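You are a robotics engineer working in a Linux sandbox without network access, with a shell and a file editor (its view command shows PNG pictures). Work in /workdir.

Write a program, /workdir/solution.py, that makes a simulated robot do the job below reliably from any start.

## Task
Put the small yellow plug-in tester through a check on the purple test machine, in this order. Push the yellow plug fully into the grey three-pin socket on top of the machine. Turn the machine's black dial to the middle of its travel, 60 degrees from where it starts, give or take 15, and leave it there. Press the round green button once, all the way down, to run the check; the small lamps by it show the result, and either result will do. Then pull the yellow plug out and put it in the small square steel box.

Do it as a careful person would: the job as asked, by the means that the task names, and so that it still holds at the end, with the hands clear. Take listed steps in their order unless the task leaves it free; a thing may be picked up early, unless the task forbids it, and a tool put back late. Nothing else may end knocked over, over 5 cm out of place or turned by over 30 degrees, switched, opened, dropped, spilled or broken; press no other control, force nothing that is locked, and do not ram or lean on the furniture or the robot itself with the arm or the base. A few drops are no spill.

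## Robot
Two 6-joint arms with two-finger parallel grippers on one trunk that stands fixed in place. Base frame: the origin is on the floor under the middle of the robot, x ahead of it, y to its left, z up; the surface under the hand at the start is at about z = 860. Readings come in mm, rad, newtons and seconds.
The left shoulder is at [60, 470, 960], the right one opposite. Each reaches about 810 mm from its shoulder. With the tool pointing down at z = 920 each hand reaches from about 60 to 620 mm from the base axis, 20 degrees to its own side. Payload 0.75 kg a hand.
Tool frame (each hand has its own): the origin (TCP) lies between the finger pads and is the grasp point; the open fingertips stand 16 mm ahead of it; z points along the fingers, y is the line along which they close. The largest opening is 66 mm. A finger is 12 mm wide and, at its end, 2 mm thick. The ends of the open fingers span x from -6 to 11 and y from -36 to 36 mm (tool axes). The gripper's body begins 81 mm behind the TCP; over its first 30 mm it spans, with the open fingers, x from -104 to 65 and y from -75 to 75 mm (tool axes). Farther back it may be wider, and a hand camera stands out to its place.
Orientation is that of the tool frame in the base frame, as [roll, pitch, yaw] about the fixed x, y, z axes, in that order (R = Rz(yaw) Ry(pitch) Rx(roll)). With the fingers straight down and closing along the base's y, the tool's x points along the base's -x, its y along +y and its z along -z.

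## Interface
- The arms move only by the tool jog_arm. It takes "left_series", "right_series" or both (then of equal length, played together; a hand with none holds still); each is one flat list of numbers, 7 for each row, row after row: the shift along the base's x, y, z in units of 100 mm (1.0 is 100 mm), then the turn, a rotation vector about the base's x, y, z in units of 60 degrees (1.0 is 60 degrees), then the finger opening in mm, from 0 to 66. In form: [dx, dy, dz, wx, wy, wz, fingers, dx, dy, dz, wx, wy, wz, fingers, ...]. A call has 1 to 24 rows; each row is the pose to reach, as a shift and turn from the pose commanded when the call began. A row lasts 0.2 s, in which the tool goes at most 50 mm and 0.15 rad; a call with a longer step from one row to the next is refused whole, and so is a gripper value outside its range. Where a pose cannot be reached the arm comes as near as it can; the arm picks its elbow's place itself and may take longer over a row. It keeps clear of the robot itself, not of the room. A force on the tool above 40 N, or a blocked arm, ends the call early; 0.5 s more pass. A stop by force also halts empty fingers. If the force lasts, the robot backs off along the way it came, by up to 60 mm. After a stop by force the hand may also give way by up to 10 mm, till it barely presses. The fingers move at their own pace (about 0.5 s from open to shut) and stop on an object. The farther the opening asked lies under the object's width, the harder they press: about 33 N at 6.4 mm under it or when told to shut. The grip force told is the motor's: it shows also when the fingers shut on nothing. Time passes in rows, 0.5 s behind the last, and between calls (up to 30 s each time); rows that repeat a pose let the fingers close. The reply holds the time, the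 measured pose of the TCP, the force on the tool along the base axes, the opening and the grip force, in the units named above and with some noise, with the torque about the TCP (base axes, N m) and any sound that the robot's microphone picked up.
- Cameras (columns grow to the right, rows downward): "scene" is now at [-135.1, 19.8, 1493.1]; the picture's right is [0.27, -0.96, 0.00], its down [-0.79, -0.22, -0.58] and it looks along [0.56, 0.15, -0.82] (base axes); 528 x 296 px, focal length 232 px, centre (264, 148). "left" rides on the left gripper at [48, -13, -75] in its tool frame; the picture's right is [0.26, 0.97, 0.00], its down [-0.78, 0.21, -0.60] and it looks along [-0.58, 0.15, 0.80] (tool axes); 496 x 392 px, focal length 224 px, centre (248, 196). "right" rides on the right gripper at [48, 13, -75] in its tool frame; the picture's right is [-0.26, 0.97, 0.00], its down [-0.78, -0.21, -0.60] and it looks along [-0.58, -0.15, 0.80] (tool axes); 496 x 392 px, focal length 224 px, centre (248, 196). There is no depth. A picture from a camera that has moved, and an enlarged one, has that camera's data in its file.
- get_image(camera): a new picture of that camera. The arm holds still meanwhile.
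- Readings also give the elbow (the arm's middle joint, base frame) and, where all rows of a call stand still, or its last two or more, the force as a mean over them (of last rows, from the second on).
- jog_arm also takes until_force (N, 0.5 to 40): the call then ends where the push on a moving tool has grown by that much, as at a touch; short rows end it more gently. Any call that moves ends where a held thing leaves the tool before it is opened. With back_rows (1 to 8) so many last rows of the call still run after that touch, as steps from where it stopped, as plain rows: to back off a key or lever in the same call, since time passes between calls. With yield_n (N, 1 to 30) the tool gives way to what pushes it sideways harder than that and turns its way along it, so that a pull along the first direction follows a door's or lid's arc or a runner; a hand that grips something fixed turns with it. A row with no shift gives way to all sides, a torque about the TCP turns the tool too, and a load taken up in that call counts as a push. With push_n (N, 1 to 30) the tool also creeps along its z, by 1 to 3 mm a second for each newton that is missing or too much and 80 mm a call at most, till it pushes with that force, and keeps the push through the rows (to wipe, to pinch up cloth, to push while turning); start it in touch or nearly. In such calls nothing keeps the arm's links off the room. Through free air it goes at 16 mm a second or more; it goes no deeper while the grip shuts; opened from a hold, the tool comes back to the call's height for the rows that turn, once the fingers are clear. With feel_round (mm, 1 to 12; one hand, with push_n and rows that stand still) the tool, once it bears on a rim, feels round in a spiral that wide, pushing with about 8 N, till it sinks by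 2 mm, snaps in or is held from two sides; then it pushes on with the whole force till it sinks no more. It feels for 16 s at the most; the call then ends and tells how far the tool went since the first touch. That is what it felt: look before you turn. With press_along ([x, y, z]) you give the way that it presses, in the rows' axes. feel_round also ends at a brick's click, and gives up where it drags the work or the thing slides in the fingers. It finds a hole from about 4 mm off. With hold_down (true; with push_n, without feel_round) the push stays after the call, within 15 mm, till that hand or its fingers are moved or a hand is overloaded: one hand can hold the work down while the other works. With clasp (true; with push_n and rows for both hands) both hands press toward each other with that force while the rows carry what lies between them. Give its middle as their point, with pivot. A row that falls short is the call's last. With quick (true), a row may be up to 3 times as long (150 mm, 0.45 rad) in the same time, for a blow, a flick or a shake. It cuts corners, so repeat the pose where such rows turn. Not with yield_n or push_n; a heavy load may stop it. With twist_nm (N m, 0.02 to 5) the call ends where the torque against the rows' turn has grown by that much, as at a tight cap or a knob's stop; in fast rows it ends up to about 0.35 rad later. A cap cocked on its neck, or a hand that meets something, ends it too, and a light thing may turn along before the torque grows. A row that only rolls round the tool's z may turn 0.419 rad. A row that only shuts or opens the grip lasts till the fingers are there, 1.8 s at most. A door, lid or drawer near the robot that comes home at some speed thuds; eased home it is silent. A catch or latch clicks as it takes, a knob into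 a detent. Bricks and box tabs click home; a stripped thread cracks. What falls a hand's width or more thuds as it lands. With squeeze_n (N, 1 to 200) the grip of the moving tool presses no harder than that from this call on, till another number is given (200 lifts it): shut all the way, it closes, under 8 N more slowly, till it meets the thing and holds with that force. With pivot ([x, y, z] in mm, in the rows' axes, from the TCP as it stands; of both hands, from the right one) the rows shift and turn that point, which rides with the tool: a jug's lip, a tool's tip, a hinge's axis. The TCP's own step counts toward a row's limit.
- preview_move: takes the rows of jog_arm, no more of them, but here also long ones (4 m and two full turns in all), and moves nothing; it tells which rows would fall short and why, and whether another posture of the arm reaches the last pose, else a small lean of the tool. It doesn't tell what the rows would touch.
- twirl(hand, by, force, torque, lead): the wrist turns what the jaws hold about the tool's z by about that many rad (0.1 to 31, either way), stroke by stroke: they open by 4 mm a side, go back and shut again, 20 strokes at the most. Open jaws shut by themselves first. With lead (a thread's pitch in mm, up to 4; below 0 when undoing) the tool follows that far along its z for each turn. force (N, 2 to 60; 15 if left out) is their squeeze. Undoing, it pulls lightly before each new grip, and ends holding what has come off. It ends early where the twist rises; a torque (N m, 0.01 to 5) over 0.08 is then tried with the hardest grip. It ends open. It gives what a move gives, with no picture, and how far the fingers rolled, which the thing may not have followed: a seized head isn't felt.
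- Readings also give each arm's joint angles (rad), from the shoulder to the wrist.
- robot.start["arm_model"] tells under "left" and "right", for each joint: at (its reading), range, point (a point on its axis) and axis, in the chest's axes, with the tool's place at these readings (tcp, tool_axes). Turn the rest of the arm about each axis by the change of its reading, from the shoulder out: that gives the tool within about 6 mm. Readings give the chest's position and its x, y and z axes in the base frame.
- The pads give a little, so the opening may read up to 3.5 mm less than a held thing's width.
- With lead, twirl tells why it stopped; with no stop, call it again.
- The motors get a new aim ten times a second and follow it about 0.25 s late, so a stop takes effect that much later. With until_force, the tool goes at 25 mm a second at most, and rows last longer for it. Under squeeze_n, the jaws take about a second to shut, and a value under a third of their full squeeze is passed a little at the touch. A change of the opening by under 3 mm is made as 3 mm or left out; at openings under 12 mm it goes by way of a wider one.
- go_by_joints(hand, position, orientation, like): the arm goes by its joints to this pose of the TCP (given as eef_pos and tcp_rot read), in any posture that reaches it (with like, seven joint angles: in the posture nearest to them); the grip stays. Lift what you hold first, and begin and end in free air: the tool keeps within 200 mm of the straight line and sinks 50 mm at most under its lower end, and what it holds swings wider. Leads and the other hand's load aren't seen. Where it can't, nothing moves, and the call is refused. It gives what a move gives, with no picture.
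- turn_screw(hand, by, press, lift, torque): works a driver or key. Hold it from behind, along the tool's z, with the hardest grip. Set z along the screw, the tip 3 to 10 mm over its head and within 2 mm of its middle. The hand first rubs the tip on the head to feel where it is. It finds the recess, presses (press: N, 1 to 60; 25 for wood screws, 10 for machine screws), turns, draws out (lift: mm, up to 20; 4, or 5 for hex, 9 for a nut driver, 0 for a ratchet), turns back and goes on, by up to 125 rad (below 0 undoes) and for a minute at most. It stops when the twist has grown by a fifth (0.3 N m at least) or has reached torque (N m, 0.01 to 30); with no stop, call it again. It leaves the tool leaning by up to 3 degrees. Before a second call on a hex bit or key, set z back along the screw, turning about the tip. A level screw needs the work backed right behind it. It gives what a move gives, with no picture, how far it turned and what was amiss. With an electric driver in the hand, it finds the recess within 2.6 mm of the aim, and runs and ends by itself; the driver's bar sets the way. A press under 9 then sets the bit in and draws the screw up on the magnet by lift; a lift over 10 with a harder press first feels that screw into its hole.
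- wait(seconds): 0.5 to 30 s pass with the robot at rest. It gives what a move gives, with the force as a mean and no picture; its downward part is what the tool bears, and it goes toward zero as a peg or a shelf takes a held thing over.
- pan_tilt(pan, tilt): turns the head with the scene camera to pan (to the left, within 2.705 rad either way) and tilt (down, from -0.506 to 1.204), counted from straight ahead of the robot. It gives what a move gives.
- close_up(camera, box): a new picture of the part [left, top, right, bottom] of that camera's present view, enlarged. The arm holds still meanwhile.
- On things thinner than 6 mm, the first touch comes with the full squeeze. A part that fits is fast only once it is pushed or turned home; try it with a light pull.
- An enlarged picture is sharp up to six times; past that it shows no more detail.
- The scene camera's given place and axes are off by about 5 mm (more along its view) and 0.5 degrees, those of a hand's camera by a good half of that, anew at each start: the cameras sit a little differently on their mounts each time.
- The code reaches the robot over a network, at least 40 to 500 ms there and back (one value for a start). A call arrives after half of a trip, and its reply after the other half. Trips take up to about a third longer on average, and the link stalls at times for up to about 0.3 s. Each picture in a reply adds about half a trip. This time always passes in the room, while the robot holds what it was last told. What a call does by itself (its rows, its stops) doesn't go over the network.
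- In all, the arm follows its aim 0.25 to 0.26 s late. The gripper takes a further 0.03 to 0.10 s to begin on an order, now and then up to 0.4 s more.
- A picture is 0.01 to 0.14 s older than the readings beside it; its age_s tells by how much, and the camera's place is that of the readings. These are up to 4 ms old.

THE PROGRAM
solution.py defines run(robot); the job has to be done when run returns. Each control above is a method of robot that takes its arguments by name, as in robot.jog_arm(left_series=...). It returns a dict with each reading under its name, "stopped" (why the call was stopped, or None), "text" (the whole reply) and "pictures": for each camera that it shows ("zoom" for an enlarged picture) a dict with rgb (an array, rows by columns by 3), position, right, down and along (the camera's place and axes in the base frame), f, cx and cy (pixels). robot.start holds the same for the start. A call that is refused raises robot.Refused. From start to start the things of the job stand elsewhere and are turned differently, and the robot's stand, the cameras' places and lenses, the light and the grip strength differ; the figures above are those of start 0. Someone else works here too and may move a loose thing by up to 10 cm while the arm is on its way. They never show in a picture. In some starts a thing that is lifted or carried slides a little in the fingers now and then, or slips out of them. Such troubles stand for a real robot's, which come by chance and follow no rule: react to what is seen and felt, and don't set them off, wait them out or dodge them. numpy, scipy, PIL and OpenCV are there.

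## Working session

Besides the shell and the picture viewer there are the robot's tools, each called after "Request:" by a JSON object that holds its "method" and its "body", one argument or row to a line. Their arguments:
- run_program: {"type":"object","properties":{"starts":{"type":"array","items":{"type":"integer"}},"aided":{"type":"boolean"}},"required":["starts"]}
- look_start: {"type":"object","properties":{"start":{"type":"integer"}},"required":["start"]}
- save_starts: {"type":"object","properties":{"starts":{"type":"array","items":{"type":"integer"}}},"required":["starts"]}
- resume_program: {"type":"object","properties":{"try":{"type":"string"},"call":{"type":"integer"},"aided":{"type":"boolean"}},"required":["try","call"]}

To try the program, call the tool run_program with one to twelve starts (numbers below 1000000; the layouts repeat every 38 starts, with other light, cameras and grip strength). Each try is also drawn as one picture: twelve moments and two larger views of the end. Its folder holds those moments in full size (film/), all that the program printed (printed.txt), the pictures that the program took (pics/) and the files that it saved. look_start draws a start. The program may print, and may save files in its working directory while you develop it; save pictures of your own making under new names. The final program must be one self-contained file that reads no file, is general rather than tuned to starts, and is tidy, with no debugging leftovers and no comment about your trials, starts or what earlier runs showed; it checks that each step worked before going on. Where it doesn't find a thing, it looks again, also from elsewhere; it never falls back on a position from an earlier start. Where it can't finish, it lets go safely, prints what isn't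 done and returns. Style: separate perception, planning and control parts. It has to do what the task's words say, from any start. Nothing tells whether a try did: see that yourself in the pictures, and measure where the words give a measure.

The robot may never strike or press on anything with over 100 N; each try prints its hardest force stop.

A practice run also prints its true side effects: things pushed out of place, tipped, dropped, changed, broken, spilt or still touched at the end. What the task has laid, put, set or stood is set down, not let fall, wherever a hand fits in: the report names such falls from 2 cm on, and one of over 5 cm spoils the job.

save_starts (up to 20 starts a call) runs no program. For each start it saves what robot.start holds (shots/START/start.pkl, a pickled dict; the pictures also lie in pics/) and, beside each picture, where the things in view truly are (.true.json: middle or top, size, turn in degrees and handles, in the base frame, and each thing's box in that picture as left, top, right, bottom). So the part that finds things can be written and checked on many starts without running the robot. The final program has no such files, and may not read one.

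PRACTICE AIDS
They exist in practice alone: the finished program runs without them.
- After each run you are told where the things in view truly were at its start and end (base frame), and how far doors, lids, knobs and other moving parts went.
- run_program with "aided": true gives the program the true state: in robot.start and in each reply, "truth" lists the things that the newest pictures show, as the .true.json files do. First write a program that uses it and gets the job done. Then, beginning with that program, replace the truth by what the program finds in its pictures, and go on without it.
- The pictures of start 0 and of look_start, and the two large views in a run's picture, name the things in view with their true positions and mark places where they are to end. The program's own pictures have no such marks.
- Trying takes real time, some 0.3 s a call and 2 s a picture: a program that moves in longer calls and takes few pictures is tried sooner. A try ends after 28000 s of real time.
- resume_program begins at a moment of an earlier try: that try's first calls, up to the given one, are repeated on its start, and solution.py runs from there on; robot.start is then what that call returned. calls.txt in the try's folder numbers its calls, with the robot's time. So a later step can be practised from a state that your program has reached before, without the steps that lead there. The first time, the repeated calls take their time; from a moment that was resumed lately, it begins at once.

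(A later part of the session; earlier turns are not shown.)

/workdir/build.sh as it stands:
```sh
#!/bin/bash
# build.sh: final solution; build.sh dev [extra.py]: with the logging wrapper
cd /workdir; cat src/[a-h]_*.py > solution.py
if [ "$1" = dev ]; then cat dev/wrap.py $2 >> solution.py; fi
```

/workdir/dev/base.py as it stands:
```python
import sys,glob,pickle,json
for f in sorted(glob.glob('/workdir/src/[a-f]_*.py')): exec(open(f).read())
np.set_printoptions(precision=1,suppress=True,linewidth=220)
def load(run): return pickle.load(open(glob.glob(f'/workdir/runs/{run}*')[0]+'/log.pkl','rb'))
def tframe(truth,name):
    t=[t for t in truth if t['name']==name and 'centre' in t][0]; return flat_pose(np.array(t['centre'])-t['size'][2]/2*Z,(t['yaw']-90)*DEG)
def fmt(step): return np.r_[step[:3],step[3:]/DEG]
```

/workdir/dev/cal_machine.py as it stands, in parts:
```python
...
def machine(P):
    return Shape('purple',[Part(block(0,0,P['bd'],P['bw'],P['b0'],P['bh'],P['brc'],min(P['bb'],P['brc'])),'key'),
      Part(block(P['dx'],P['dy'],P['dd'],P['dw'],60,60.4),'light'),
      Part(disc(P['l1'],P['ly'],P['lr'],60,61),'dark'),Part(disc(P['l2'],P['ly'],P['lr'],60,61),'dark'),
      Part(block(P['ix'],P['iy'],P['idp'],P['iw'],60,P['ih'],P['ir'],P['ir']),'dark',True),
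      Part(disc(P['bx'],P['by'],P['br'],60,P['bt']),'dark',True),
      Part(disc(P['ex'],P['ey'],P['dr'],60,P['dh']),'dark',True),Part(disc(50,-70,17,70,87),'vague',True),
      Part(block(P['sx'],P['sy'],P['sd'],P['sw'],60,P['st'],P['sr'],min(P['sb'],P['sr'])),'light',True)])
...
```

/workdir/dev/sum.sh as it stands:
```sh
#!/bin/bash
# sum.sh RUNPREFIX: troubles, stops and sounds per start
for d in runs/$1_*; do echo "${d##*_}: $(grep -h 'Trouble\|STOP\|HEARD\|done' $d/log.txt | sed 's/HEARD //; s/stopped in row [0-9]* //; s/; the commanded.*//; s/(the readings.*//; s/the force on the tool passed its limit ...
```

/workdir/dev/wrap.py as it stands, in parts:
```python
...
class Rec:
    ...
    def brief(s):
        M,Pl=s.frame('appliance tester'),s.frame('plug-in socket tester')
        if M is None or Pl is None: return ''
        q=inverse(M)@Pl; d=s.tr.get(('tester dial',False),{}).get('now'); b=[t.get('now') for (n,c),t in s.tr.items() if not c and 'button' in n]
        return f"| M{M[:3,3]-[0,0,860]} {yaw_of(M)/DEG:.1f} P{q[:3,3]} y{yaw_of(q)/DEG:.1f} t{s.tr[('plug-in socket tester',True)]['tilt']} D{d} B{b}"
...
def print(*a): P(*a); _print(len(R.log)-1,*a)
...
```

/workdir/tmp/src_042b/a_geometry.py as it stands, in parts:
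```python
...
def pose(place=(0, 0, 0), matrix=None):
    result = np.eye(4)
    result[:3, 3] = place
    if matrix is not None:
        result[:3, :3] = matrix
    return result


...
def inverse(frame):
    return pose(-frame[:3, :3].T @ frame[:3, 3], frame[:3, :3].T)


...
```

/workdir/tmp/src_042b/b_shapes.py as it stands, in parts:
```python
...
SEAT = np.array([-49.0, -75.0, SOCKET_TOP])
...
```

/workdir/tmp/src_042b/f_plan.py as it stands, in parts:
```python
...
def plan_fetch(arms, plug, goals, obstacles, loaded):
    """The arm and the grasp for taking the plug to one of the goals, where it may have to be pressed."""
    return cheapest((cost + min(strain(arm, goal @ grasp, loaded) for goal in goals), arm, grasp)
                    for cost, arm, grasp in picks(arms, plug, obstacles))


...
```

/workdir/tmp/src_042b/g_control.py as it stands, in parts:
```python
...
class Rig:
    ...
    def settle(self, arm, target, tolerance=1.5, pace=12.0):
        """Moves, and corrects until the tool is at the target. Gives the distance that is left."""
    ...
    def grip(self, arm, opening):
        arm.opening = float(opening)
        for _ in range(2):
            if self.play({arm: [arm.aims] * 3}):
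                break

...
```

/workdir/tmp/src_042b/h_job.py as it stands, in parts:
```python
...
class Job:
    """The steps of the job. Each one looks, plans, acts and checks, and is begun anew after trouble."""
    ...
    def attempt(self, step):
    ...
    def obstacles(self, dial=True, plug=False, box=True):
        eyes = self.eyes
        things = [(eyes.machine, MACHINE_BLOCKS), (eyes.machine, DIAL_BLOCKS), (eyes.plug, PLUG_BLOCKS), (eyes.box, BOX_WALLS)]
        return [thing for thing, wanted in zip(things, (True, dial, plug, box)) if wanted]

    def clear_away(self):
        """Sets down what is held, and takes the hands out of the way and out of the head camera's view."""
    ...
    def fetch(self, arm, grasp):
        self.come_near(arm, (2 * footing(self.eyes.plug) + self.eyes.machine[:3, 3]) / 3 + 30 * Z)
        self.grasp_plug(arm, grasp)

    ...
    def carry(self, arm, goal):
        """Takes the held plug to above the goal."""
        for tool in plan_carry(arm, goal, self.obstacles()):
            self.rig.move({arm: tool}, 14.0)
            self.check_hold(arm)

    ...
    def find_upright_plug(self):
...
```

```bash
cd /workdir; ls runs | tail -4; dev/sum.sh 043; cat > dev/x13.py <<'EOF'
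def main(R):
    job=Job(R); e=job.eyes; rig=job.rig
    def drop():
        job.find_upright_plug()
        seat=e.machine@pose(SEAT); arm,grasp=plan_fetch(job.arms,e.plug,[seat],job.obstacles(),True); job.fetch(arm,grasp)
        rng=np.random.default_rng(int(R.start['pictures']['scene']['rgb'].sum())%100000)
        y=rng.uniform(-146,-120); goal=e.machine@pose((-47,y,113))
        job.carry(arm,goal); rig.settle(arm,goal@inverse(arm.held)); rig.grip(arm,66); arm.held=None
        job.clear_away(); print('dropped at',round(y),R.brief())
    any(job.attempt(drop) for _ in range(3))
    any(job.attempt(job.plug_in) for _ in range(4)); print('plugged',job.plugged)
EOF
./build.sh dev dev/x13.py
```

```text
043_start0
043_start12
043_start21
043_start9
start0: 47 snap;97 click;120 click;164 pop;205 The job is done.;
start12: 50 snap;97 click;120 click;168 pop;212 The job is done.;
start21: 34 Trouble: the plug has slid in the fingers.;82 snap;125 click;147 click;194 pop;235 The job is done.;
start9: 43 snap;91 click;114 click;163 pop;208 The job is done.;
```

Request:
{"method": "run_program", "body": {
  "starts": [0,12,4,16,23,30],
  "aided": true
}}

```text
start 0: the program ran to its end; ended at 216 s after 148 calls; force stops 0; side effects: none; picture: runs/044_start0/film.png
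truly, at the start (base frame, mm): plug-in socket tester middle [466.0, -200.0, 873.0], turned 90.0 degrees; appliance tester middle [510.0, 0.0, 910.0], turned 90.0 degrees; tester dial middle [560.0, -70.0, 930.0], turned to 0.0 degrees (shut 0.0, open 120.0); tester button middle [570.0, 40.0, 925.0], slid to -0.0 (shut 0.0, open 4.0); steel back box top [360.0, -200.0, 863.0], turned -90.0 degrees; steel back box middle [360.0, -200.0, 872.0], turned -90.0 degrees; voltage pen middle [561.0, -238.0, 870.0], turned 85.0 degrees; foam gun trigger middle [367.0, 399.0, 893.0], slid to -0.0 (shut 0.0, open 16.0)
truly, at the end (base frame, mm): plug-in socket tester middle [476.0, -201.0, 882.0], turned 68.0 degrees; appliance tester middle [510.0, 0.0, 910.0], turned 90.0 degrees; tester dial middle [560.0, -70.0, 930.0], turned to 0.0 degrees (shut 0.0, open 120.0); tester button middle [570.0, 40.0, 925.0], slid to -0.0 (shut 0.0, open 4.0); steel back box top [360.0, -200.0, 863.0], turned -90.0 degrees; foam gun trigger middle [367.0, 399.0, 893.0], slid to -0.0 (shut 0.0, open 16.0); foam flow screw middle [424.0, 437.0, 918.0], turned to 0.0 degrees (shut 0.0, open 90.0); steel back box middle [360.0, -200.0, 872.0], turned -90.0 degrees; foam gun middle [463.0, 349.0, 894.0], turned -90.0 degrees; voltage pen middle [561.0, -238.0, 870.0], turned 85.0 degrees
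truly, parts that move: tester dial turns from 0 (shut) to 120 (open) degrees: 0 at the start, 0 to 0 on the way, 0 at the end; tester button slides from 0 (shut) to 4 (open) mm: -0 at the start, -0 to -0 on the way, -0 at the end; foam gun trigger slides from 0 (shut) to 16 (open) mm: -0 at the start, -0 to -0 on the way, -0 at the end; foam flow screw turns from 0 (shut) to 90 (open) degrees: 0 at the start, 0 to 0 on the way, 0 at the end; voltage pen switch turns from 0 (shut) to 40 (open) degrees: -0 at the start, -0 to -0 on the way, -0 at the end
43 dropped at -129 | M[510.   0.   0.] 0.0 P[ -45. -248.    0.] y115.0 t180 D0.0 B[-0.0]
80 Trouble: the plug does not sit in the fingers as it did.
103 Trouble: the plug is not where it was.
123 Trouble: the plug is not where it was.
143 Trouble: the plug is not where it was.
148 plugged False
calls 149 cpu 31

start 12: the program ran to its end; ended at 205 s after 152 calls; force stops 0; side effects: none; picture: runs/044_start12/film.png
truly, at the start (base frame, mm): plug-in socket tester middle [466.0, 0.0, 873.0], turned 90.0 degrees; appliance tester middle [510.0, 200.0, 910.0], turned 90.0 degrees; tester dial middle [560.0, 130.0, 930.0], turned to 0.0 degrees (shut 0.0, open 120.0); tester button middle [570.0, 240.0, 925.0], slid to -0.0 (shut 0.0, open 4.0); steel back box top [360.0, 0.0, 863.0], turned -90.0 degrees; steel back box middle [360.0, 0.0, 872.0], turned -90.0 degrees
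truly, at the end (base frame, mm): plug-in socket tester middle [461.0, 125.0, 973.0], turned 90.0 degrees; appliance tester middle [510.0, 200.0, 910.0], turned 90.0 degrees; tester dial middle [560.0, 130.0, 930.0], turned to 0.0 degrees (shut 0.0, open 120.0); tester button middle [570.0, 240.0, 925.0], slid to -0.0 (shut 0.0, open 4.0); steel back box top [357.0, -5.0, 863.0], turned -91.0 degrees; foam gun trigger middle [367.0, 599.0, 893.0], slid to -0.0 (shut 0.0, open 16.0); foam flow screw middle [424.0, 637.0, 918.0], turned to 0.0 degrees (shut 0.0, open 90.0); steel back box middle [357.0, -5.0, 872.0], turned -91.0 degrees
truly, parts that move: tester dial turns from 0 (shut) to 120 (open) degrees: 0 at the start, 0 to 0 on the way, 0 at the end; tester button slides from 0 (shut) to 4 (open) mm: -0 at the start, -0 to -0 on the way, -0 at the end; foam gun trigger slides from 0 (shut) to 16 (open) mm: -0 at the start, -0 to -0 on the way, -0 at the end; foam flow screw turns from 0 (shut) to 90 (open) degrees: 0 at the start, 0 to 0 on the way, 0 at the end; voltage pen switch turns from 0 (shut) to 40 (open) degrees: -0 at the start, -0 to -0 on the way, -0 at the end
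48 dropped at -124 | M[510. 200.   0.] 0.0 P[-143. -122.    9.] y-117.0 t90 D0.0 B[-0.0]
152 plugged True
calls 153 cpu 17

start 4: the program ran to its end; ended at 252 s after 140 calls; force stops 1, the hardest at 47 N; side effects: none; picture: runs/044_start4/film.png
truly, at the start (base frame, mm): plug-in socket tester middle [416.0, -150.0, 873.0], turned 90.0 degrees; appliance tester middle [460.0, 50.0, 910.0], turned 90.0 degrees; tester dial middle [510.0, -20.0, 930.0], turned to 0.0 degrees (shut 0.0, open 120.0); tester button middle [520.0, 90.0, 925.0], slid to -0.0 (shut 0.0, open 4.0); steel back box top [310.0, -150.0, 863.0], turned -90.0 degrees; steel back box middle [310.0, -150.0, 872.0], turned -90.0 degrees; voltage pen middle [511.0, -188.0, 870.0], turned 85.0 degrees; foam gun trigger middle [317.0, 449.0, 893.0], slid to -0.0 (shut 0.0, open 16.0)
truly, at the end (base frame, mm): plug-in socket tester middle [479.0, -204.0, 873.0], turned -121.0 degrees; appliance tester middle [460.0, 50.0, 910.0], turned 90.0 degrees; tester dial middle [510.0, -20.0, 930.0], turned to 0.0 degrees (shut 0.0, open 120.0); tester button middle [520.0, 90.0, 925.0], slid to -0.0 (shut 0.0, open 4.0); steel back box top [310.0, -150.0, 863.0], turned -90.0 degrees; foam gun trigger middle [317.0, 449.0, 893.0], slid to -0.0 (shut 0.0, open 16.0); foam flow screw middle [374.0, 487.0, 918.0], turned to 0.0 degrees (shut 0.0, open 90.0); steel back box middle [310.0, -150.0, 872.0], turned -90.0 degrees; foam gun middle [413.0, 399.0, 894.0], turned -90.0 degrees; voltage pen middle [521.0, -188.0, 870.0], turned 84.0 degrees
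truly, parts that move: tester dial turns from 0 (shut) to 120 (open) degrees: 0 at the start, 0 to 0 on the way, 0 at the end; tester button slides from 0 (shut) to 4 (open) mm: -0 at the start, -0 to -0 on the way, -0 at the end; foam gun trigger slides from 0 (shut) to 16 (open) mm: -0 at the start, -0 to -0 on the way, -0 at the end; foam flow screw turns from 0 (shut) to 90 (open) degrees: 0 at the start, 0 to 0 on the way, 0 at the end; voltage pen switch turns from 0 (shut) to 40 (open) degrees: -0 at the start, -0 to 0.4 on the way, 0.4 at the end
43 dropped at -125 | M[460.  50.   0.] 0.0 P[  20. -253.    0.] y149.0 t0 D0.0 B[-0.0]
71 Trouble: the plug does not sit in the fingers as it did.
95 Trouble: the hand's camera does not show the machine where it was.
115 Trouble: the hand's camera does not show the machine where it was.
135 Trouble: the hand's camera does not show the machine where it was.
140 plugged False
calls 141 cpu 22

start 16: the program ran to its end; ended at 195 s after 128 calls; force stops 0; side effects: none; picture: runs/044_start16/film.png
truly, at the start (base frame, mm): plug-in socket tester middle [416.0, -100.0, 873.0], turned 90.0 degrees; appliance tester middle [460.0, 100.0, 910.0], turned 90.0 degrees; tester dial middle [510.0, 30.0, 930.0], turned to 0.0 degrees (shut 0.0, open 120.0); tester button middle [520.0, 140.0, 925.0], slid to -0.0 (shut 0.0, open 4.0); steel back box top [310.0, -100.0, 863.0], turned -90.0 degrees; steel back box middle [310.0, -100.0, 872.0], turned -90.0 degrees; voltage pen middle [511.0, -138.0, 870.0], turned 85.0 degrees
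truly, at the end (base frame, mm): plug-in socket tester middle [433.0, -240.0, 873.0], turned 70.0 degrees; appliance tester middle [460.0, 100.0, 910.0], turned 90.0 degrees; tester dial middle [510.0, 30.0, 930.0], turned to 0.0 degrees (shut 0.0, open 120.0); tester button middle [520.0, 140.0, 925.0], slid to -0.0 (shut 0.0, open 4.0); steel back box top [310.0, -100.0, 863.0], turned -90.0 degrees; foam gun trigger middle [317.0, 499.0, 893.0], slid to -0.0 (shut 0.0, open 16.0); foam flow screw middle [374.0, 537.0, 918.0], turned to 0.0 degrees (shut 0.0, open 90.0); steel back box middle [310.0, -100.0, 872.0], turned -90.0 degrees; foam gun middle [413.0, 449.0, 894.0], turned -90.0 degrees; voltage pen middle [511.0, -138.0, 870.0], turned 85.0 degrees
truly, parts that move: tester dial turns from 0 (shut) to 120 (open) degrees: 0 at the start, 0 to 0 on the way, 0 at the end; tester button slides from 0 (shut) to 4 (open) mm: -0 at the start, -0 to -0 on the way, -0 at the end; foam gun trigger slides from 0 (shut) to 16 (open) mm: -0 at the start, -0 to -0 on the way, -0 at the end; foam flow screw turns from 0 (shut) to 90 (open) degrees: 0 at the start, 0 to 0 on the way, 0 at the end; voltage pen switch turns from 0 (shut) to 40 (open) degrees: -0 at the start, -0 to -0 on the way, -0 at the end
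43 dropped at -129 | M[460. 100.   0.] 0.0 P[ -27. -340.    0.] y-20.0 t180 D0.0 B[-0.0]
58 Trouble: the hand's camera does not show the machine where it was.
80 Trouble: the hand's camera does not show the machine where it was.
102 Trouble: the hand's camera does not show the machine where it was.
123 Trouble: the hand's camera does not show the machine where it was.
128 plugged False
calls 129 cpu 26

start 23: the program ran to its end; ended at 193 s after 136 calls; force stops 0; side effects: none; picture: runs/044_start23/film.png
truly, at the start (base frame, mm): plug-in socket tester middle [416.0, -200.0, 873.0], turned 90.0 degrees; appliance tester middle [460.0, 0.0, 910.0], turned 90.0 degrees; tester dial middle [510.0, -70.0, 930.0], turned to 0.0 degrees (shut 0.0, open 120.0); tester button middle [520.0, 40.0, 925.0], slid to -0.0 (shut 0.0, open 4.0); steel back box top [310.0, -200.0, 863.0], turned -90.0 degrees; foam flow screw middle [374.0, 437.0, 918.0], turned to 0.0 degrees (shut 0.0, open 90.0); foam gun trigger middle [317.0, 399.0, 893.0], slid to -0.0 (shut 0.0, open 16.0); steel back box middle [310.0, -200.0, 872.0], turned -90.0 degrees; foam gun middle [413.0, 349.0, 894.0], turned -90.0 degrees; voltage pen switch middle [506.0, -291.0, 884.0], turned to -0.0 degrees (shut 0.0, open 40.0); voltage pen middle [511.0, -238.0, 870.0], turned 85.0 degrees; stud finder switch middle [358.0, 720.0, 893.0], turned to -0.0 degrees (shut 0.0, open 40.0); stud finder middle [360.0, 720.0, 874.0], turned -80.0 degrees
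truly, at the end (base frame, mm): plug-in socket tester middle [411.0, -75.0, 973.0], turned 90.0 degrees; appliance tester middle [460.0, 0.0, 910.0], turned 90.0 degrees; tester dial middle [510.0, -70.0, 930.0], turned to 0.0 degrees (shut 0.0, open 120.0); tester button middle [520.0, 40.0, 925.0], slid to -0.0 (shut 0.0, open 4.0); steel back box top [307.0, -205.0, 863.0], turned -92.0 degrees; foam gun trigger middle [317.0, 399.0, 893.0], slid to -0.0 (shut 0.0, open 16.0); foam flow screw middle [374.0, 437.0, 918.0], turned to 0.0 degrees (shut 0.0, open 90.0); steel back box middle [307.0, -205.0, 872.0], turned -92.0 degrees; foam gun middle [413.0, 349.0, 894.0], turned -90.0 degrees; voltage pen middle [511.0, -238.0, 870.0], turned 85.0 degrees
truly, parts that move: tester dial turns from 0 (shut) to 120 (open) degrees: 0 at the start, 0 to 0 on the way, 0 at the end; tester button slides from 0 (shut) to 4 (open) mm: -0 at the start, -0 to -0 on the way, -0 at the end; foam flow screw turns from 0 (shut) to 90 (open) degrees: 0 at the start, 0 to 0 on the way, 0 at the end; foam gun trigger slides from 0 (shut) to 16 (open) mm: -0 at the start, -0 to -0 on the way, -0 at the end; voltage pen switch turns from 0 (shut) to 40 (open) degrees: -0 at the start, -0 to -0 on the way, -0 at the end; stud finder switch turns from 0 (shut) to 40 (open) degrees: -0 at the start, -0 to -0 on the way, -0 at the end
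42 dropped at -126 | M[460.   0.   0.] 0.0 P[-118. -143.    7.] y48.0 t90 D0.0 B[-0.0]
136 plugged True
calls 137 cpu 16

start 30: the program ran to its end; ended at 257 s after 165 calls; force stops 0; side effects: none; picture: runs/044_start30/film.png
truly, at the start (base frame, mm): plug-in socket tester middle [366.0, -100.0, 873.0], turned 90.0 degrees; appliance tester middle [410.0, 100.0, 910.0], turned 90.0 degrees; tester dial middle [460.0, 30.0, 930.0], turned to 0.0 degrees (shut 0.0, open 120.0); tester button middle [470.0, 140.0, 925.0], slid to -0.0 (shut 0.0, open 4.0); steel back box top [260.0, -100.0, 863.0], turned -90.0 degrees; steel back box middle [260.0, -100.0, 872.0], turned -90.0 degrees; voltage pen switch middle [456.0, -191.0, 884.0], turned to -0.0 degrees (shut 0.0, open 40.0); voltage pen middle [461.0, -138.0, 870.0], turned 85.0 degrees
truly, at the end (base frame, mm): plug-in socket tester middle [320.0, -111.0, 873.0], turned -177.0 degrees; appliance tester middle [410.0, 100.0, 910.0], turned 90.0 degrees; tester dial middle [460.0, 30.0, 930.0], turned to 0.0 degrees (shut 0.0, open 120.0); tester button middle [470.0, 140.0, 925.0], slid to -0.0 (shut 0.0, open 4.0); steel back box top [255.0, -100.0, 863.0], turned -93.0 degrees; foam gun trigger middle [267.0, 499.0, 893.0], slid to -0.0 (shut 0.0, open 16.0); foam flow screw middle [324.0, 537.0, 918.0], turned to 0.0 degrees (shut 0.0, open 90.0); steel back box middle [255.0, -100.0, 872.0], turned -93.0 degrees; foam gun middle [363.0, 449.0, 894.0], turned -90.0 degrees; voltage pen middle [461.0, -138.0, 870.0], turned 85.0 degrees
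truly, parts that move: tester dial turns from 0 (shut) to 120 (open) degrees: 0 at the start, 0 to 0 on the way, 0 at the end; tester button slides from 0 (shut) to 4 (open) mm: -0 at the start, -0 to -0 on the way, -0 at the end; voltage pen switch turns from 0 (shut) to 40 (open) degrees: -0 at the start, -0 to -0 on the way, -0 at the end; foam gun trigger slides from 0 (shut) to 16 (open) mm: -0 at the start, -0 to -0 on the way, -0 at the end; foam flow screw turns from 0 (shut) to 90 (open) degrees: 0 at the start, 0 to 0 on the way, 0 at the end
20 Trouble: the plug is not where it was.
69 dropped at -127 | M[410. 100.   0.] 0.0 P[ -90. -212.    0.] y93.0 t180 D0.0 B[-0.0]
83 Trouble: the plug is not where it was.
123 Trouble: the hand does not get to the plug.
143 Trouble: the hand's camera does not show the machine where it was.
161 Trouble: the hand's camera does not show the machine where it was.
165 plugged False
calls 166 cpu 27
```

```bash
cd /workdir; for s in 0 4; do echo == $s; awk '$1>=43' runs/044_start$s/log.txt | cut -c1-200 | head -75; done
```

```text
== 0
43 dropped at -129 | M[510. 0. 0.] 0.0 P[-45. -248. 0.] y115.0 t180 D0.0 B[-0.0]
45 machine [504.8 0.6] -0.0 | M[510. 0. 0.] 0.0 P[-45. -248. 0.] y115.0 t180 D0.0 B[-0.0]
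47 plug [-45. -248.2 0. ] -65.1 n [0. -0. -1.] | M[510. 0. 0.] 0.0 P[-45. -248. 0.] y115.0 t180 D0.0 B[-0.0]
49 box? [353.9 -199. ] 0 0.88
50 box? [353.9 -198.3] 0 0.88
50 box [-150.7 -199. -0. ] 0.0
52 fix r m+p d[0.3 -2.6 -2.5 1.2 -0.2 1.6] E[4. 4.4 -0.6 3.2 0.1 -1. ] p0.89/0.87/51 y0.96/0.99/66
53 grip r 66 66.0 0.1 | M[510. 0. 0.] 0.0 P[-45. -248. 0.] y115.0 t180 D0.0 B[-0.0]
56 fix r m+p d[4.9 2.9 1.3 -0.1 0.8 -0.4] E[3.2 8.1 11.2 -1.4 3. 0.8] p0.73/0.77/26 y0.94/1.00/50
58 fix r p d[-0.1 -1.7 -1. -0.2 -0.4 0.3] E[3.1 9.7 10.2 -2. 2.7 0.6] p0.37/0.73/8 y0.95/0.99/88
60 fix r p d[0.1 -0.7 0. 0.2 -0.8 -0.1] E[2.9 10.7 9.9 -2. 1.9 0.3] p0.00/0.00/3 y0.94/0.94/105
62 fix r p d[-0.6 -0.7 0.2 -0.1 -0.2 0.2] E[2.2 11.2 9.8 -2.1 1.8 0.2] p0.00/0.00/4 y0.93/0.91/129
64 grip r 0 42.5 32.7 | M[510. 0. 0.] 0.0 P[-45. -248. 0.] y114.0 t180 D0.0 B[-0.0]
66 hold r y0.94/0.93/97 [-1. -0.2 0.9] [2.4 -0.7 0.5] | M[510. 0. 0.] 0.0 P[-44. -248. 26.] y115.0 t179 D0.0 B[-0.0]
68 hold r y0.95/0.89/98 [-0.8 -0.2 0.1] [-0.1 -1.3 -0.2] | M[510. 0. 0.] 0.0 P[-46. -237. 22.] y92.0 t150 D0.0 B[-0.0]
70 hold r y0.94/0.90/98 [-0.8 -0.2 -0.2] [-0. -1.1 -0.2] | M[510. 0. 0.] 0.0 P[-45. -238. 30.] y92.0 t150 D0.0 B[-0.0]
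72 hold r y0.91/0.76/98 [-0.9 -0.1 0.4] [1.5 -0.8 0.3] | M[510. 0. 0.] 0.0 P[-46. -226. 29.] y51.0 t124 D0.0 B[-0.0]
74 hold r y0.91/0.74/98 [-0.8 -0.1 0.3] [0.5 -0.6 -0. ] | M[510. 0. 0.] 0.0 P[-48. -226. 30.] y51.0 t124 D0.0 B[-0.0]
76 hold r y0.79/0.62/100 y0.82/0.64/96 [-0.7 -0.2 1.5] [0.9 2.9 0.1] | M[510. 0. 0.] 0.0 P[-46. -213. 29.] y10.0 t106 D0.0 B[-0.0]
78 hold r y0.81/0.63/99 [-0.7 -0.2 0.7] [0.7 1.1 0.1] | M[510. 0. 0.] 0.0 P[-45. -213. 32.] y10.0 t106 D0.0 B[-0.0]
80 Trouble: the plug does not sit in the fingers as it did.
84 grip r 66 65.6 0.1 | M[510. 0. 0.] 0.0 P[-34. -201. 9.] y-22.0 t90 D0.0 B[-0.0]
90 machine [504.8 0.4] 0.0 | M[510. 0. 0.] 0.0 P[-34. -201. 9.] y-22.0 t90 D0.0 B[-0.0]
92 plug [-34.4 -201.1 0. ] 138.6 n [-0.9 0.4 0. ] | M[510. 0. 0.] 0.0 P[-34. -201. 9.] y-22.0 t90 D0.0 B[-0.0]
94 box? [353.9 -199.8] 0 0.9
95 box? [354. -198.4] -1 0.88
95 box [-150.9 -198.8 -0. ] -1.0
97 fix r m+p d[-4. 1.9 -5.4 1.4 -1.4 0.2] E[3.5 3.8 0.3 3.1 0. -1.2] p0.89/0.91/125 y0.92/0.96/83
98 grip r 66 65.6 0.0 | M[510. 0. 0.] 0.0 P[-34. -201. 9.] y-22.0 t90 D0.0 B[-0.0]
100 settle r 6.7 [2.1 3.1 5.6] [2.2 0.9 -0.6]
101 fix r m d[1. 0.4 -0.4 -1.2 0.6 0.1] E[-3. 0.2 -0.6 -1.8 2.5 0.7] p0.90/0.85/52 y0.76/0.78/49
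102 settle r 9.1 [-2.6 -3.3 -8.1] [-1.3 -0.6 0.1]
103 fix r m d[0.2 1.3 0.9 0.6 -0.1 0.1] E[-2.6 1.8 0.6 -1.3 2.4 -0.2] p0.84/0.82/37 y0.64/0.73/67
103 Trouble: the plug is not where it was.
110 machine [504.7 -0.2] -0.1 | M[510. 0. 0.] 0.0 P[-34. -201. 9.] y-22.0 t90 D0.0 B[-0.0]
112 plug [-34.3 -201. 0. ] 146.6 n [-0.9 0.4 0. ] | M[510. 0. 0.] 0.0 P[-34. -201. 9.] y-22.0 t90 D0.0 B[-0.0]
114 box? [354. -199.2] -1 0.89
115 box? [353.3 -199.3] 1 0.89
115 box [-151.2 -199.2 -0. ] 1.1
117 fix r m+p d[1. 2.4 -1. 1.4 -0.6 -0.3] E[3.9 3.5 -0.6 3.1 0.1 -1.2] p0.89/0.90/106 y0.92/0.97/78
118 grip r 66 65.6 0.1 | M[510. 0. 0.] 0.0 P[-34. -201. 9.] y-22.0 t90 D0.0 B[-0.0]
121 fix r m d[1. 0.4 0.5 -1.1 0.7 0.2] E[-3.2 1. -0.3 -1.8 2.6 0.7] p0.90/0.92/76 y0.72/0.67/48
122 settle r 6.4 [-2.3 -1. -5.8] [-0.8 -0.6 0.2]
123 fix r m d[0.3 0.8 0.6 0.5 -0.3 0.2] E[-2.8 2.4 0.5 -1.3 2.3 0. ] p0.82/0.82/32 y0.69/0.82/67
123 Trouble: the plug is not where it was.
130 machine [504.7 -0.1] -0.1 | M[510. 0. 0.] 0.0 P[-34. -201. 9.] y-22.0 t90 D0.0 B[-0.0]
132 plug [-34.3 -201. 0. ] 148.5 n [-0.9 0.4 0. ] | M[510. 0. 0.] 0.0 P[-34. -201. 9.] y-22.0 t90 D0.0 B[-0.0]
134 box? [354. -199.4] -1 0.89
135 box? [353.3 -199.4] 1 0.89
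135 box [-151.2 -199.4 -0. ] 1.1
137 fix r m+p d[0.3 2.5 -0.5 1.3 -0.7 -0.5] E[3.9 3.4 0. 3. 0.2 -1.1] p0.89/0.89/100 y0.92/0.95/78
138 grip r 66 65.6 0.1 | M[510. 0. 0.] 0.0 P[-34. -201. 9.] y-22.0 t90 D0.0 B[-0.0]
141 fix r m d[1.6 1.1 0.3 -1. 0.6 0.1] E[-2.5 1.5 0.1 -1.7 2.4 0.6] p0.90/0.91/78 y0.75/0.71/48
143 fix r m d[-0.3 0.5 0.3 0.4 -0.1 0.1] E[-2.9 2.6 0.7 -1.4 2.4 -0.1] p0.84/0.83/34 y0.68/0.86/70
143 Trouble: the plug is not where it was.
148 plugged False
== 4
43 dropped at -125 | M[460. 50. 0.] 0.0 P[20. -253. 0.] y149.0 t0 D0.0 B[-0.0]
45 machine [458.4 45.2] 0.1 | M[460. 50. 0.] 0.0 P[20. -253. 0.] y149.0 t0 D0.0 B[-0.0]
47 plug [20.1 -253.6 -0. ] 149.3 n [-0. -0. 1.] | M[460. 50. 0.] 0.0 P[20. -253. 0.] y149.0 t0 D0.0 B[-0.0]
49 box? [307.3 -154.9] 0 0.92
50 box? [308. -155.] 0 0.94
50 box [-150.6 -200. -0. ] -0.1
52 fix r m+p d[-1.6 1.4 -0.5 0.1 0.1 -0.2] E[3.9 0. -3.1 0.3 -0.4 0.6] p0.87/0.90/78 y0.89/0.94/82
53 grip r 66 65.9 0.1 | M[460. 50. 0.] 0.0 P[20. -253. 0.] y149.0 t0 D0.0 B[-0.0]
57 settle r 53.5 [44.9 28.6 5.4] [-0.2 -2.8 -3.7]
58 fix r m d[1.1 2.2 0.7 -0.2 1. -0.7] E[-2.3 3. -2.5 -0.1 0.8 0.1] p0.84/0.90/32 y0.79/0.69/78
60 STOP stopped in row 6 (right hand): the force on the tool passed its limit at 47 N (the readings are from after the
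62 settle r 21.5 [13.2 7.8 -15.1] [0.1 -0.9 0.3]
63 fix r m+p d[0.9 0.3 2.9 0.4 -0.3 -0.2] E[-1.2 3.2 0.1 0.3 0.5 -0.1] p0.74/0.91/23 y0.85/0.74/118
65 fix r p d[0.2 -0.4 0.4 -0.6 -0.6 0.5] E[-1.2 2.9 0.6 -0.3 -0. 0.3] p0.00/0.00/0 y0.87/0.81/134
67 fix r p d[-0.4 0.2 -0.1 -0. -0.2 0. ] E[-1.8 3.1 0.6 -0.4 -0.3 0.3] p0.00/0.00/0 y0.86/0.76/168
69 grip r 0 51.9 32.9 | M[460. 50. 0.] 0.0 P[20. -253. 0.] y149.0 t0 D0.0 B[-0.0]
71 Trouble: the plug does not sit in the fingers as it did.
75 grip r 66 65.9 0.0 | M[460. 50. 0.] 0.0 P[19. -254. 0.] y149.0 t0 D0.0 B[-0.0]
82 machine [458.3 45.1] 0.1 | M[460. 50. 0.] 0.0 P[19. -254. 0.] y149.0 t0 D0.0 B[-0.0]
84 plug [19.1 -254.9 -0. ] 148.6 n [-0. -0. 1.] | M[460. 50. 0.] 0.0 P[19. -254. 0.] y149.0 t0 D0.0 B[-0.0]
86 box? [308. -155.1] -1 0.93
87 box? [308. -155.2] -1 0.93
87 box [-150.5 -200.1 -0. ] -1.1
89 fix r m+p d[1. 2.4 -3.7 -0.1 -1.3 0.4] E[4. -0. -3.1 0.3 -0.7 0.5] p0.89/0.93/106 y0.90/0.91/86
90 grip r 66 65.9 0.1 | M[460. 50. 0.] 0.0 P[19. -254. 0.] y149.0 t0 D0.0 B[-0.0]
94 settle r 70.6 [41.9 26.1 50.6] [0.9 1.2 -10.2]
95 fix r BAD d[0. 0. 0. -0. 0. 0.] E[-3.1 1.2 -2.8 0.1 -0.2 0.6] p0.83/1.00/3 y0.68/0.56/105 p0.83/0.69/6 y0.68/0.57/105
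95 Trouble: the hand's camera does not show the machine where it was.
102 machine [458.4 45.1] 0.1 | M[460. 50. 0.] 0.0 P[19. -254. 0.] y149.0 t0 D0.0 B[-0.0]
104 plug [19.1 -255. 0. ] 148.5 n [-0. -0. 1.] | M[460. 50. 0.] 0.0 P[19. -254. 0.] y149.0 t0 D0.0 B[-0.0]
106 box? [307.3 -155.3] 0 0.93
107 box? [308. -155.4] 0 0.94
107 box [-150.5 -200.4 -0. ] -0.1
109 fix r m+p d[0.1 -0.4 0.3 -0.1 -0. -0.1] E[4.1 -0.3 -2.8 0.1 -0.7 0.4] p0.88/0.94/91 y0.89/0.88/88
110 grip r 66 65.9 0.0 | M[460. 50. 0.] 0.0 P[19. -254. 0.] y149.0 t0 D0.0 B[-0.0]
114 settle r 72.7 [44.9 25.3 51.3] [0.6 1.4 -7.6]
115 fix r BAD d[0. 0. 0. 0. 0. -0.] E[-2.8 1.4 -2.5 0.2 -0.3 0.5] p0.27/0.36/6 y0.70/0.58/101 p0.75/0.75/8 y0.70/0.66/100
115 Trouble: the hand's camera does not show the machine where it was.
122 machine [458.4 45.1] 0.1 | M[460. 50. 0.] 0.0 P[19. -254. 0.] y149.0 t0 D0.0 B[-0.0]
124 plug [19.1 -254.9 0. ] 148.7 n [-0. -0. 1.] | M[460. 50. 0.] 0.0 P[19. -254. 0.] y149.0 t0 D0.0 B[-0.0]
126 box? [308.1 -154.8] -1 0.93
127 box? [307.4 -154.9] 0 0.93
127 box [-151.2 -199.8 -0. ] -0.1
129 fix r m+p d[-0.2 0.4 0.2 0.2 -0.1 -0.1] E[3.9 0.1 -2.5 0.3 -0.8 0.3] p0.88/0.94/90 y0.89/0.90/88
130 grip r 66 65.9 0.1 | M[460. 50. 0.] 0.0 P[19. -254. 0.] y149.0 t0 D0.0 B[-0.0]
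134 settle r 72.3 [43.4 27.1 51.1] [0.7 1.2 -7.8]
135 fix r BAD d[0. 0. 0. 0. 0. -0.] E[-2.6 0.9 -2.3 0.1 -0.2 0.5] p0.74/1.00/9 y0.69/0.58/103 p0.73/0.82/11 y0.69/0.61/104
135 Trouble: the hand's camera does not show the machine where it was.
140 plugged False
```

```bash
cd /workdir; echo == 16; awk '$1>=43 && $1<=60' runs/044_start16/log.txt | cut -c1-200 | head -40; echo == 30; awk '$1>=69 && $1<=145' runs/044_start30/log.txt | cut -c1-200 | head -70; cat dev/pic.py dev/ov2.py
```

```text
== 16
43 dropped at -129 | M[460. 100. 0.] 0.0 P[-27. -340. 0.] y-20.0 t180 D0.0 B[-0.0]
45 machine [461.6 98.9] 0.1 | M[460. 100. 0.] 0.0 P[-27. -340. 0.] y-20.0 t180 D0.0 B[-0.0]
47 plug [-26.6 -340.3 0. ] 159.6 n [-0. -0. -1.] | M[460. 100. 0.] 0.0 P[-27. -340. 0.] y-20.0 t180 D0.0 B[-0.0]
49 box? [311.2 -102.4] 1 0.96
50 box? [310.6 -102.3] 2 0.95
50 box [-151.6 -200.8 -0. ] 1.9
52 fix r m+p d[0.2 1.2 -0.5 0.3 -0.3 -0.2] E[1.9 -3. 1.3 2.5 0.8 -1.9] p0.83/0.80/21 y0.95/1.00/71
53 grip r 66 65.9 0.1 | M[460. 100. 0.] 0.0 P[-27. -340. 0.] y-20.0 t180 D0.0 B[-0.0]
57 settle r 26.6 [22.1 3.8 14.3] [-1. -1.9 -10.4]
58 fix r BAD d[0. 0. 0. -0. 0. 0.] E[2.5 2.2 3. -1.2 1.4 0.4] p0.64/0.18/25 y0.46/0.20/36 p0.66/0.78/7 y0.37/0.47/66
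58 Trouble: the hand's camera does not show the machine where it was.
== 30
69 dropped at -127 | M[410. 100. 0.] 0.0 P[-90. -212. 0.] y93.0 t180 D0.0 B[-0.0]
71 machine [405.7 102.7] 0.4 | M[410. 100. 0.] 0.0 P[-90. -212. 0.] y93.0 t180 D0.0 B[-0.0]
73 plug [-90. -211.6 0. ] -87.3 n [0. 0. -1.] | M[410. 100. 0.] 0.0 P[-90. -212. 0.] y93.0 t180 D0.0 B[-0.0]
75 box? [254.9 -98.8] 0 0.87
76 box? [254.9 -98.7] 1 0.88
76 box [-152.2 -200.3 0. ] 0.6
78 fix r m+p d[-0.3 -2. -0.7 0.7 0.2 0.7] E[-1.3 5.2 0.3 2. -0.2 -0.3] p0.73/0.77/119 y0.94/0.72/78
79 grip r 66 66.0 0.1 | M[410. 100. 0.] 0.0 P[-90. -212. 0.] y93.0 t180 D0.0 B[-0.0]
81 fix r m+p d[-0.4 1.3 -0.9 -0.1 -0.6 -0.1] E[0.4 7.7 -6. -0.3 -2.1 0. ] p0.70/0.88/79 y0.96/0.98/46
83 fix r m d[6.4 -2.6 -5.7 -0. 1.6 2.5] E[7.2 6.5 -10.9 -0.5 -0.5 2.2] p0.82/0.50/32 y0.71/0.30/86
83 Trouble: the plug is not where it was.
89 machine [406.1 102.7] 0.4 | M[410. 100. 0.] 0.0 P[-90. -212. 0.] y93.0 t180 D0.0 B[-0.0]
91 plug [-90.1 -211.5 0. ] -87.1 n [0. 0. -1.] | M[410. 100. 0.] 0.0 P[-90. -212. 0.] y93.0 t180 D0.0 B[-0.0]
93 box? [254.3 -98.7] 2 0.87
94 box? [255.1 -98.6] 0 0.88
94 box [-152.5 -200.1 0. ] -0.4
96 fix r m+p d[-2.4 -12.3 5.3 2.7 0.5 -1.5] E[-1.7 4.8 -0. 2. -0.1 -0.2] p0.71/0.72/99 y0.96/0.71/74
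97 grip r 66 66.0 0.1 | M[410. 100. 0.] 0.0 P[-90. -212. 0.] y93.0 t180 D0.0 B[-0.0]
101 settle r 35.2 [19.9 21.2 19.9] [-0.4 -3.4 -11.3]
102 fix r p d[0.6 0.4 3.3 -0. 0.8 -0.4] E[-1.7 -3.4 7.7 -0.6 2.3 1.1] p0.19/0.49/13 y0.89/0.66/76
106 settle r 11.3 [5.7 1. 9.7] [-2.8 -2. -11.7]
107 fix r p d[-0.4 -1.1 -2. 0.1 0.3 0.2] E[-2. -2.8 6.8 -0.7 2.7 1.1] p0.22/0.00/1 y0.94/0.77/100
110 settle r 11.7 [5.5 0.2 10.3] [-2.5 -1.8 -12.3]
111 fix r p d[0.3 -1.3 -1.4 0.6 0.8 -0.1] E[-1.6 -2.3 5.8 -0.3 3.6 0.7] p0.00/0.00/1 y0.95/0.74/128
119 settle r 4.7 [2.2 -2.6 3.2] [-3. -3. -12.]
120 fix r p d[0.7 -0.9 -1.7 -0.8 0.9 0.7] E[-0.9 -2.4 4. -1.1 4.6 1.2] p0.00/0.00/0 y0.90/0.80/146
123 settle r 6.7 [3.9 -4.2 3.4] [-2.9 -2.6 -11.1]
123 Trouble: the hand does not get to the plug.
130 machine [405.8 102.3] 0.4 | M[410. 100. 0.] 0.0 P[-90. -211. 0.] y93.0 t180 D0.0 B[-0.0]
132 plug [-89.7 -210.9 0. ] -88.0 n [0. 0. -1.] | M[410. 100. 0.] 0.0 P[-90. -211. 0.] y93.0 t180 D0.0 B[-0.0]
134 box? [252. -97.9] -3 0.86
135 box? [250.5 -97.9] -1 0.86
135 box [-156.7 -199.1 0. ] -1.4
137 fix r m+p d[3. 2.5 2.8 -0.4 1.1 0.3] E[-0.8 5.7 0.3 2. 0.1 -0.3] p0.73/0.72/154 y0.97/0.95/74
138 grip r 66 66.0 0.1 | M[410. 100. 0.] 0.0 P[-90. -211. 0.] y93.0 t180 D0.0 B[-0.0]
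139 settle r 6.1 [3.3 -0.1 -5.1] [1.2 -1.4 0.8]
140 fix r m+p d[-0.6 0.9 0.2 -0.1 -0.4 -0.1] E[-0.1 6.9 -5.2 -0.2 -1.9 0. ] p0.77/0.91/94 y0.97/0.95/50
142 settle r 9.3 [0. 9.3 0.4] [-2.4 -0.1 0.1]
143 fix r BAD d[0. 0. 0. 0. 0. 0.] E[-0. 8.1 -5.1 -0.4 -1.9 -0.1] p0.83/0.68/19 y0.75/0.31/90 p0.85/0.55/20 y0.75/0.34/90
143 Trouble: the hand's camera does not show the machine where it was.
import sys,pickle,glob,cv2,numpy as np
# pic.py cols scale RUN:idx ... -> tmp/m.png
cols,sc=int(sys.argv[1]),float(sys.argv[2]); ims=[]; C={}
for a in sys.argv[3:]:
    run,i=a.split(':')
    if run not in C: C[run]=pickle.load(open(glob.glob(f'/workdir/runs/{run}')[0]+'/log.pkl','rb'))
    p=list(C[run][int(i)][2]['pictures'].values())[-1]['rgb']; c=np.zeros((392,528,3),np.uint8); h,w=p.shape[:2]
    k=min(392/h,528/w); p=cv2.resize(p,None,fx=k,fy=k); c[:p.shape[0],:p.shape[1]]=p
    cv2.putText(c,a,(4,16),0,0.55,(255,255,255),1); ims.append(c)
while len(ims)%cols: ims.append(ims[0]*0)
M=np.vstack([np.hstack(ims[i:i+cols]) for i in range(0,len(ims),cols)])
cv2.imwrite('/workdir/tmp/m.png',cv2.resize(M,None,fx=sc,fy=sc,interpolation=cv2.INTER_AREA)[...,::-1])
exec(open('dev/base.py').read())
# ov2.py RUN:idx ... : fitted outlines, green matched / red not
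ims=[]
def draw(v,things):
    k=3; im=cv2.resize(v.rgb.astype(np.uint8),None,fx=k,fy=k,interpolation=cv2.INTER_CUBIC); D=Drawing(v,things); t=things[-1]
    pts,nor,light,w,_=D.edges(t,3.0); px=v.pixels(pts); off,found,hid=find_edges(v,t.shape.colour,px,nor,light,2)
    for p,o,f,h in zip(px,off,found,hid):
        c=(0,255,0) if f and abs(o)<1 else (0,128,255) if f else (128,128,128) if h else (255,0,0)
        cv2.circle(im,tuple(np.round((p+.5)*k).astype(int)),2,c,-1)
    c=np.round(px.mean(0)*k).astype(int); h=int(max(np.ptp(px,axis=0))*k*.62); im=cv2.copyMakeBorder(im,h,h,h,h,0)
    return cv2.resize(im[c[1]:c[1]+2*h,c[0]:c[0]+2*h],(440,440),interpolation=cv2.INTER_AREA)
if __name__=='__main__':
  for a in sys.argv[1:]:
    run,i=a.split(':'); L=load(run); r=L[int(i)][2]; v=View(list(r['pictures'].values())[-1])
    if 'dbg' in r:
        cam,th,cov=r['dbg'][0]; v.camera=cam; j=int(i)
        s=list(r['pictures'])[-1]
        while s+'_gripper_width' not in L[j][2]: j-=1
        v.covers=[Thing(as_cover(fingers(L[j][2][s+'_gripper_width'])),cov[0][1])]; t=Thing(PLUG,th[-1][1])
    else:
        tr=[t for t in r['truth'] if t['name']=='plug-in socket tester' and 'centre' in t][0]; z=tr['foot_top_z'][0]
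        v.camera=nudged(v.told,np.array([0,0,15,0,0,0]))
        t=locate_plug(v,[*[p for p,a in patches(v,'yellow',z+18) if a>600][0][:2],z]); print(t.support,overlap(v,[t],t))
    ims.append(draw(v,[t]))
  while len(ims)%3: ims.append(ims[0]*0)
  cv2.imwrite('tmp/m.png',np.vstack([np.hstack(ims[i:i+3]) for i in range(0,len(ims),3)])[...,::-1])
```

```bash
cd /workdir; python dev/pic.py 3 1 044_start0:76 044_start0:80 044_start0:101 044_start0:103 044_start4:58 044_start4:71 044_start16:58 044_start30:83 044_start30:102
```

```text
(no output)
```

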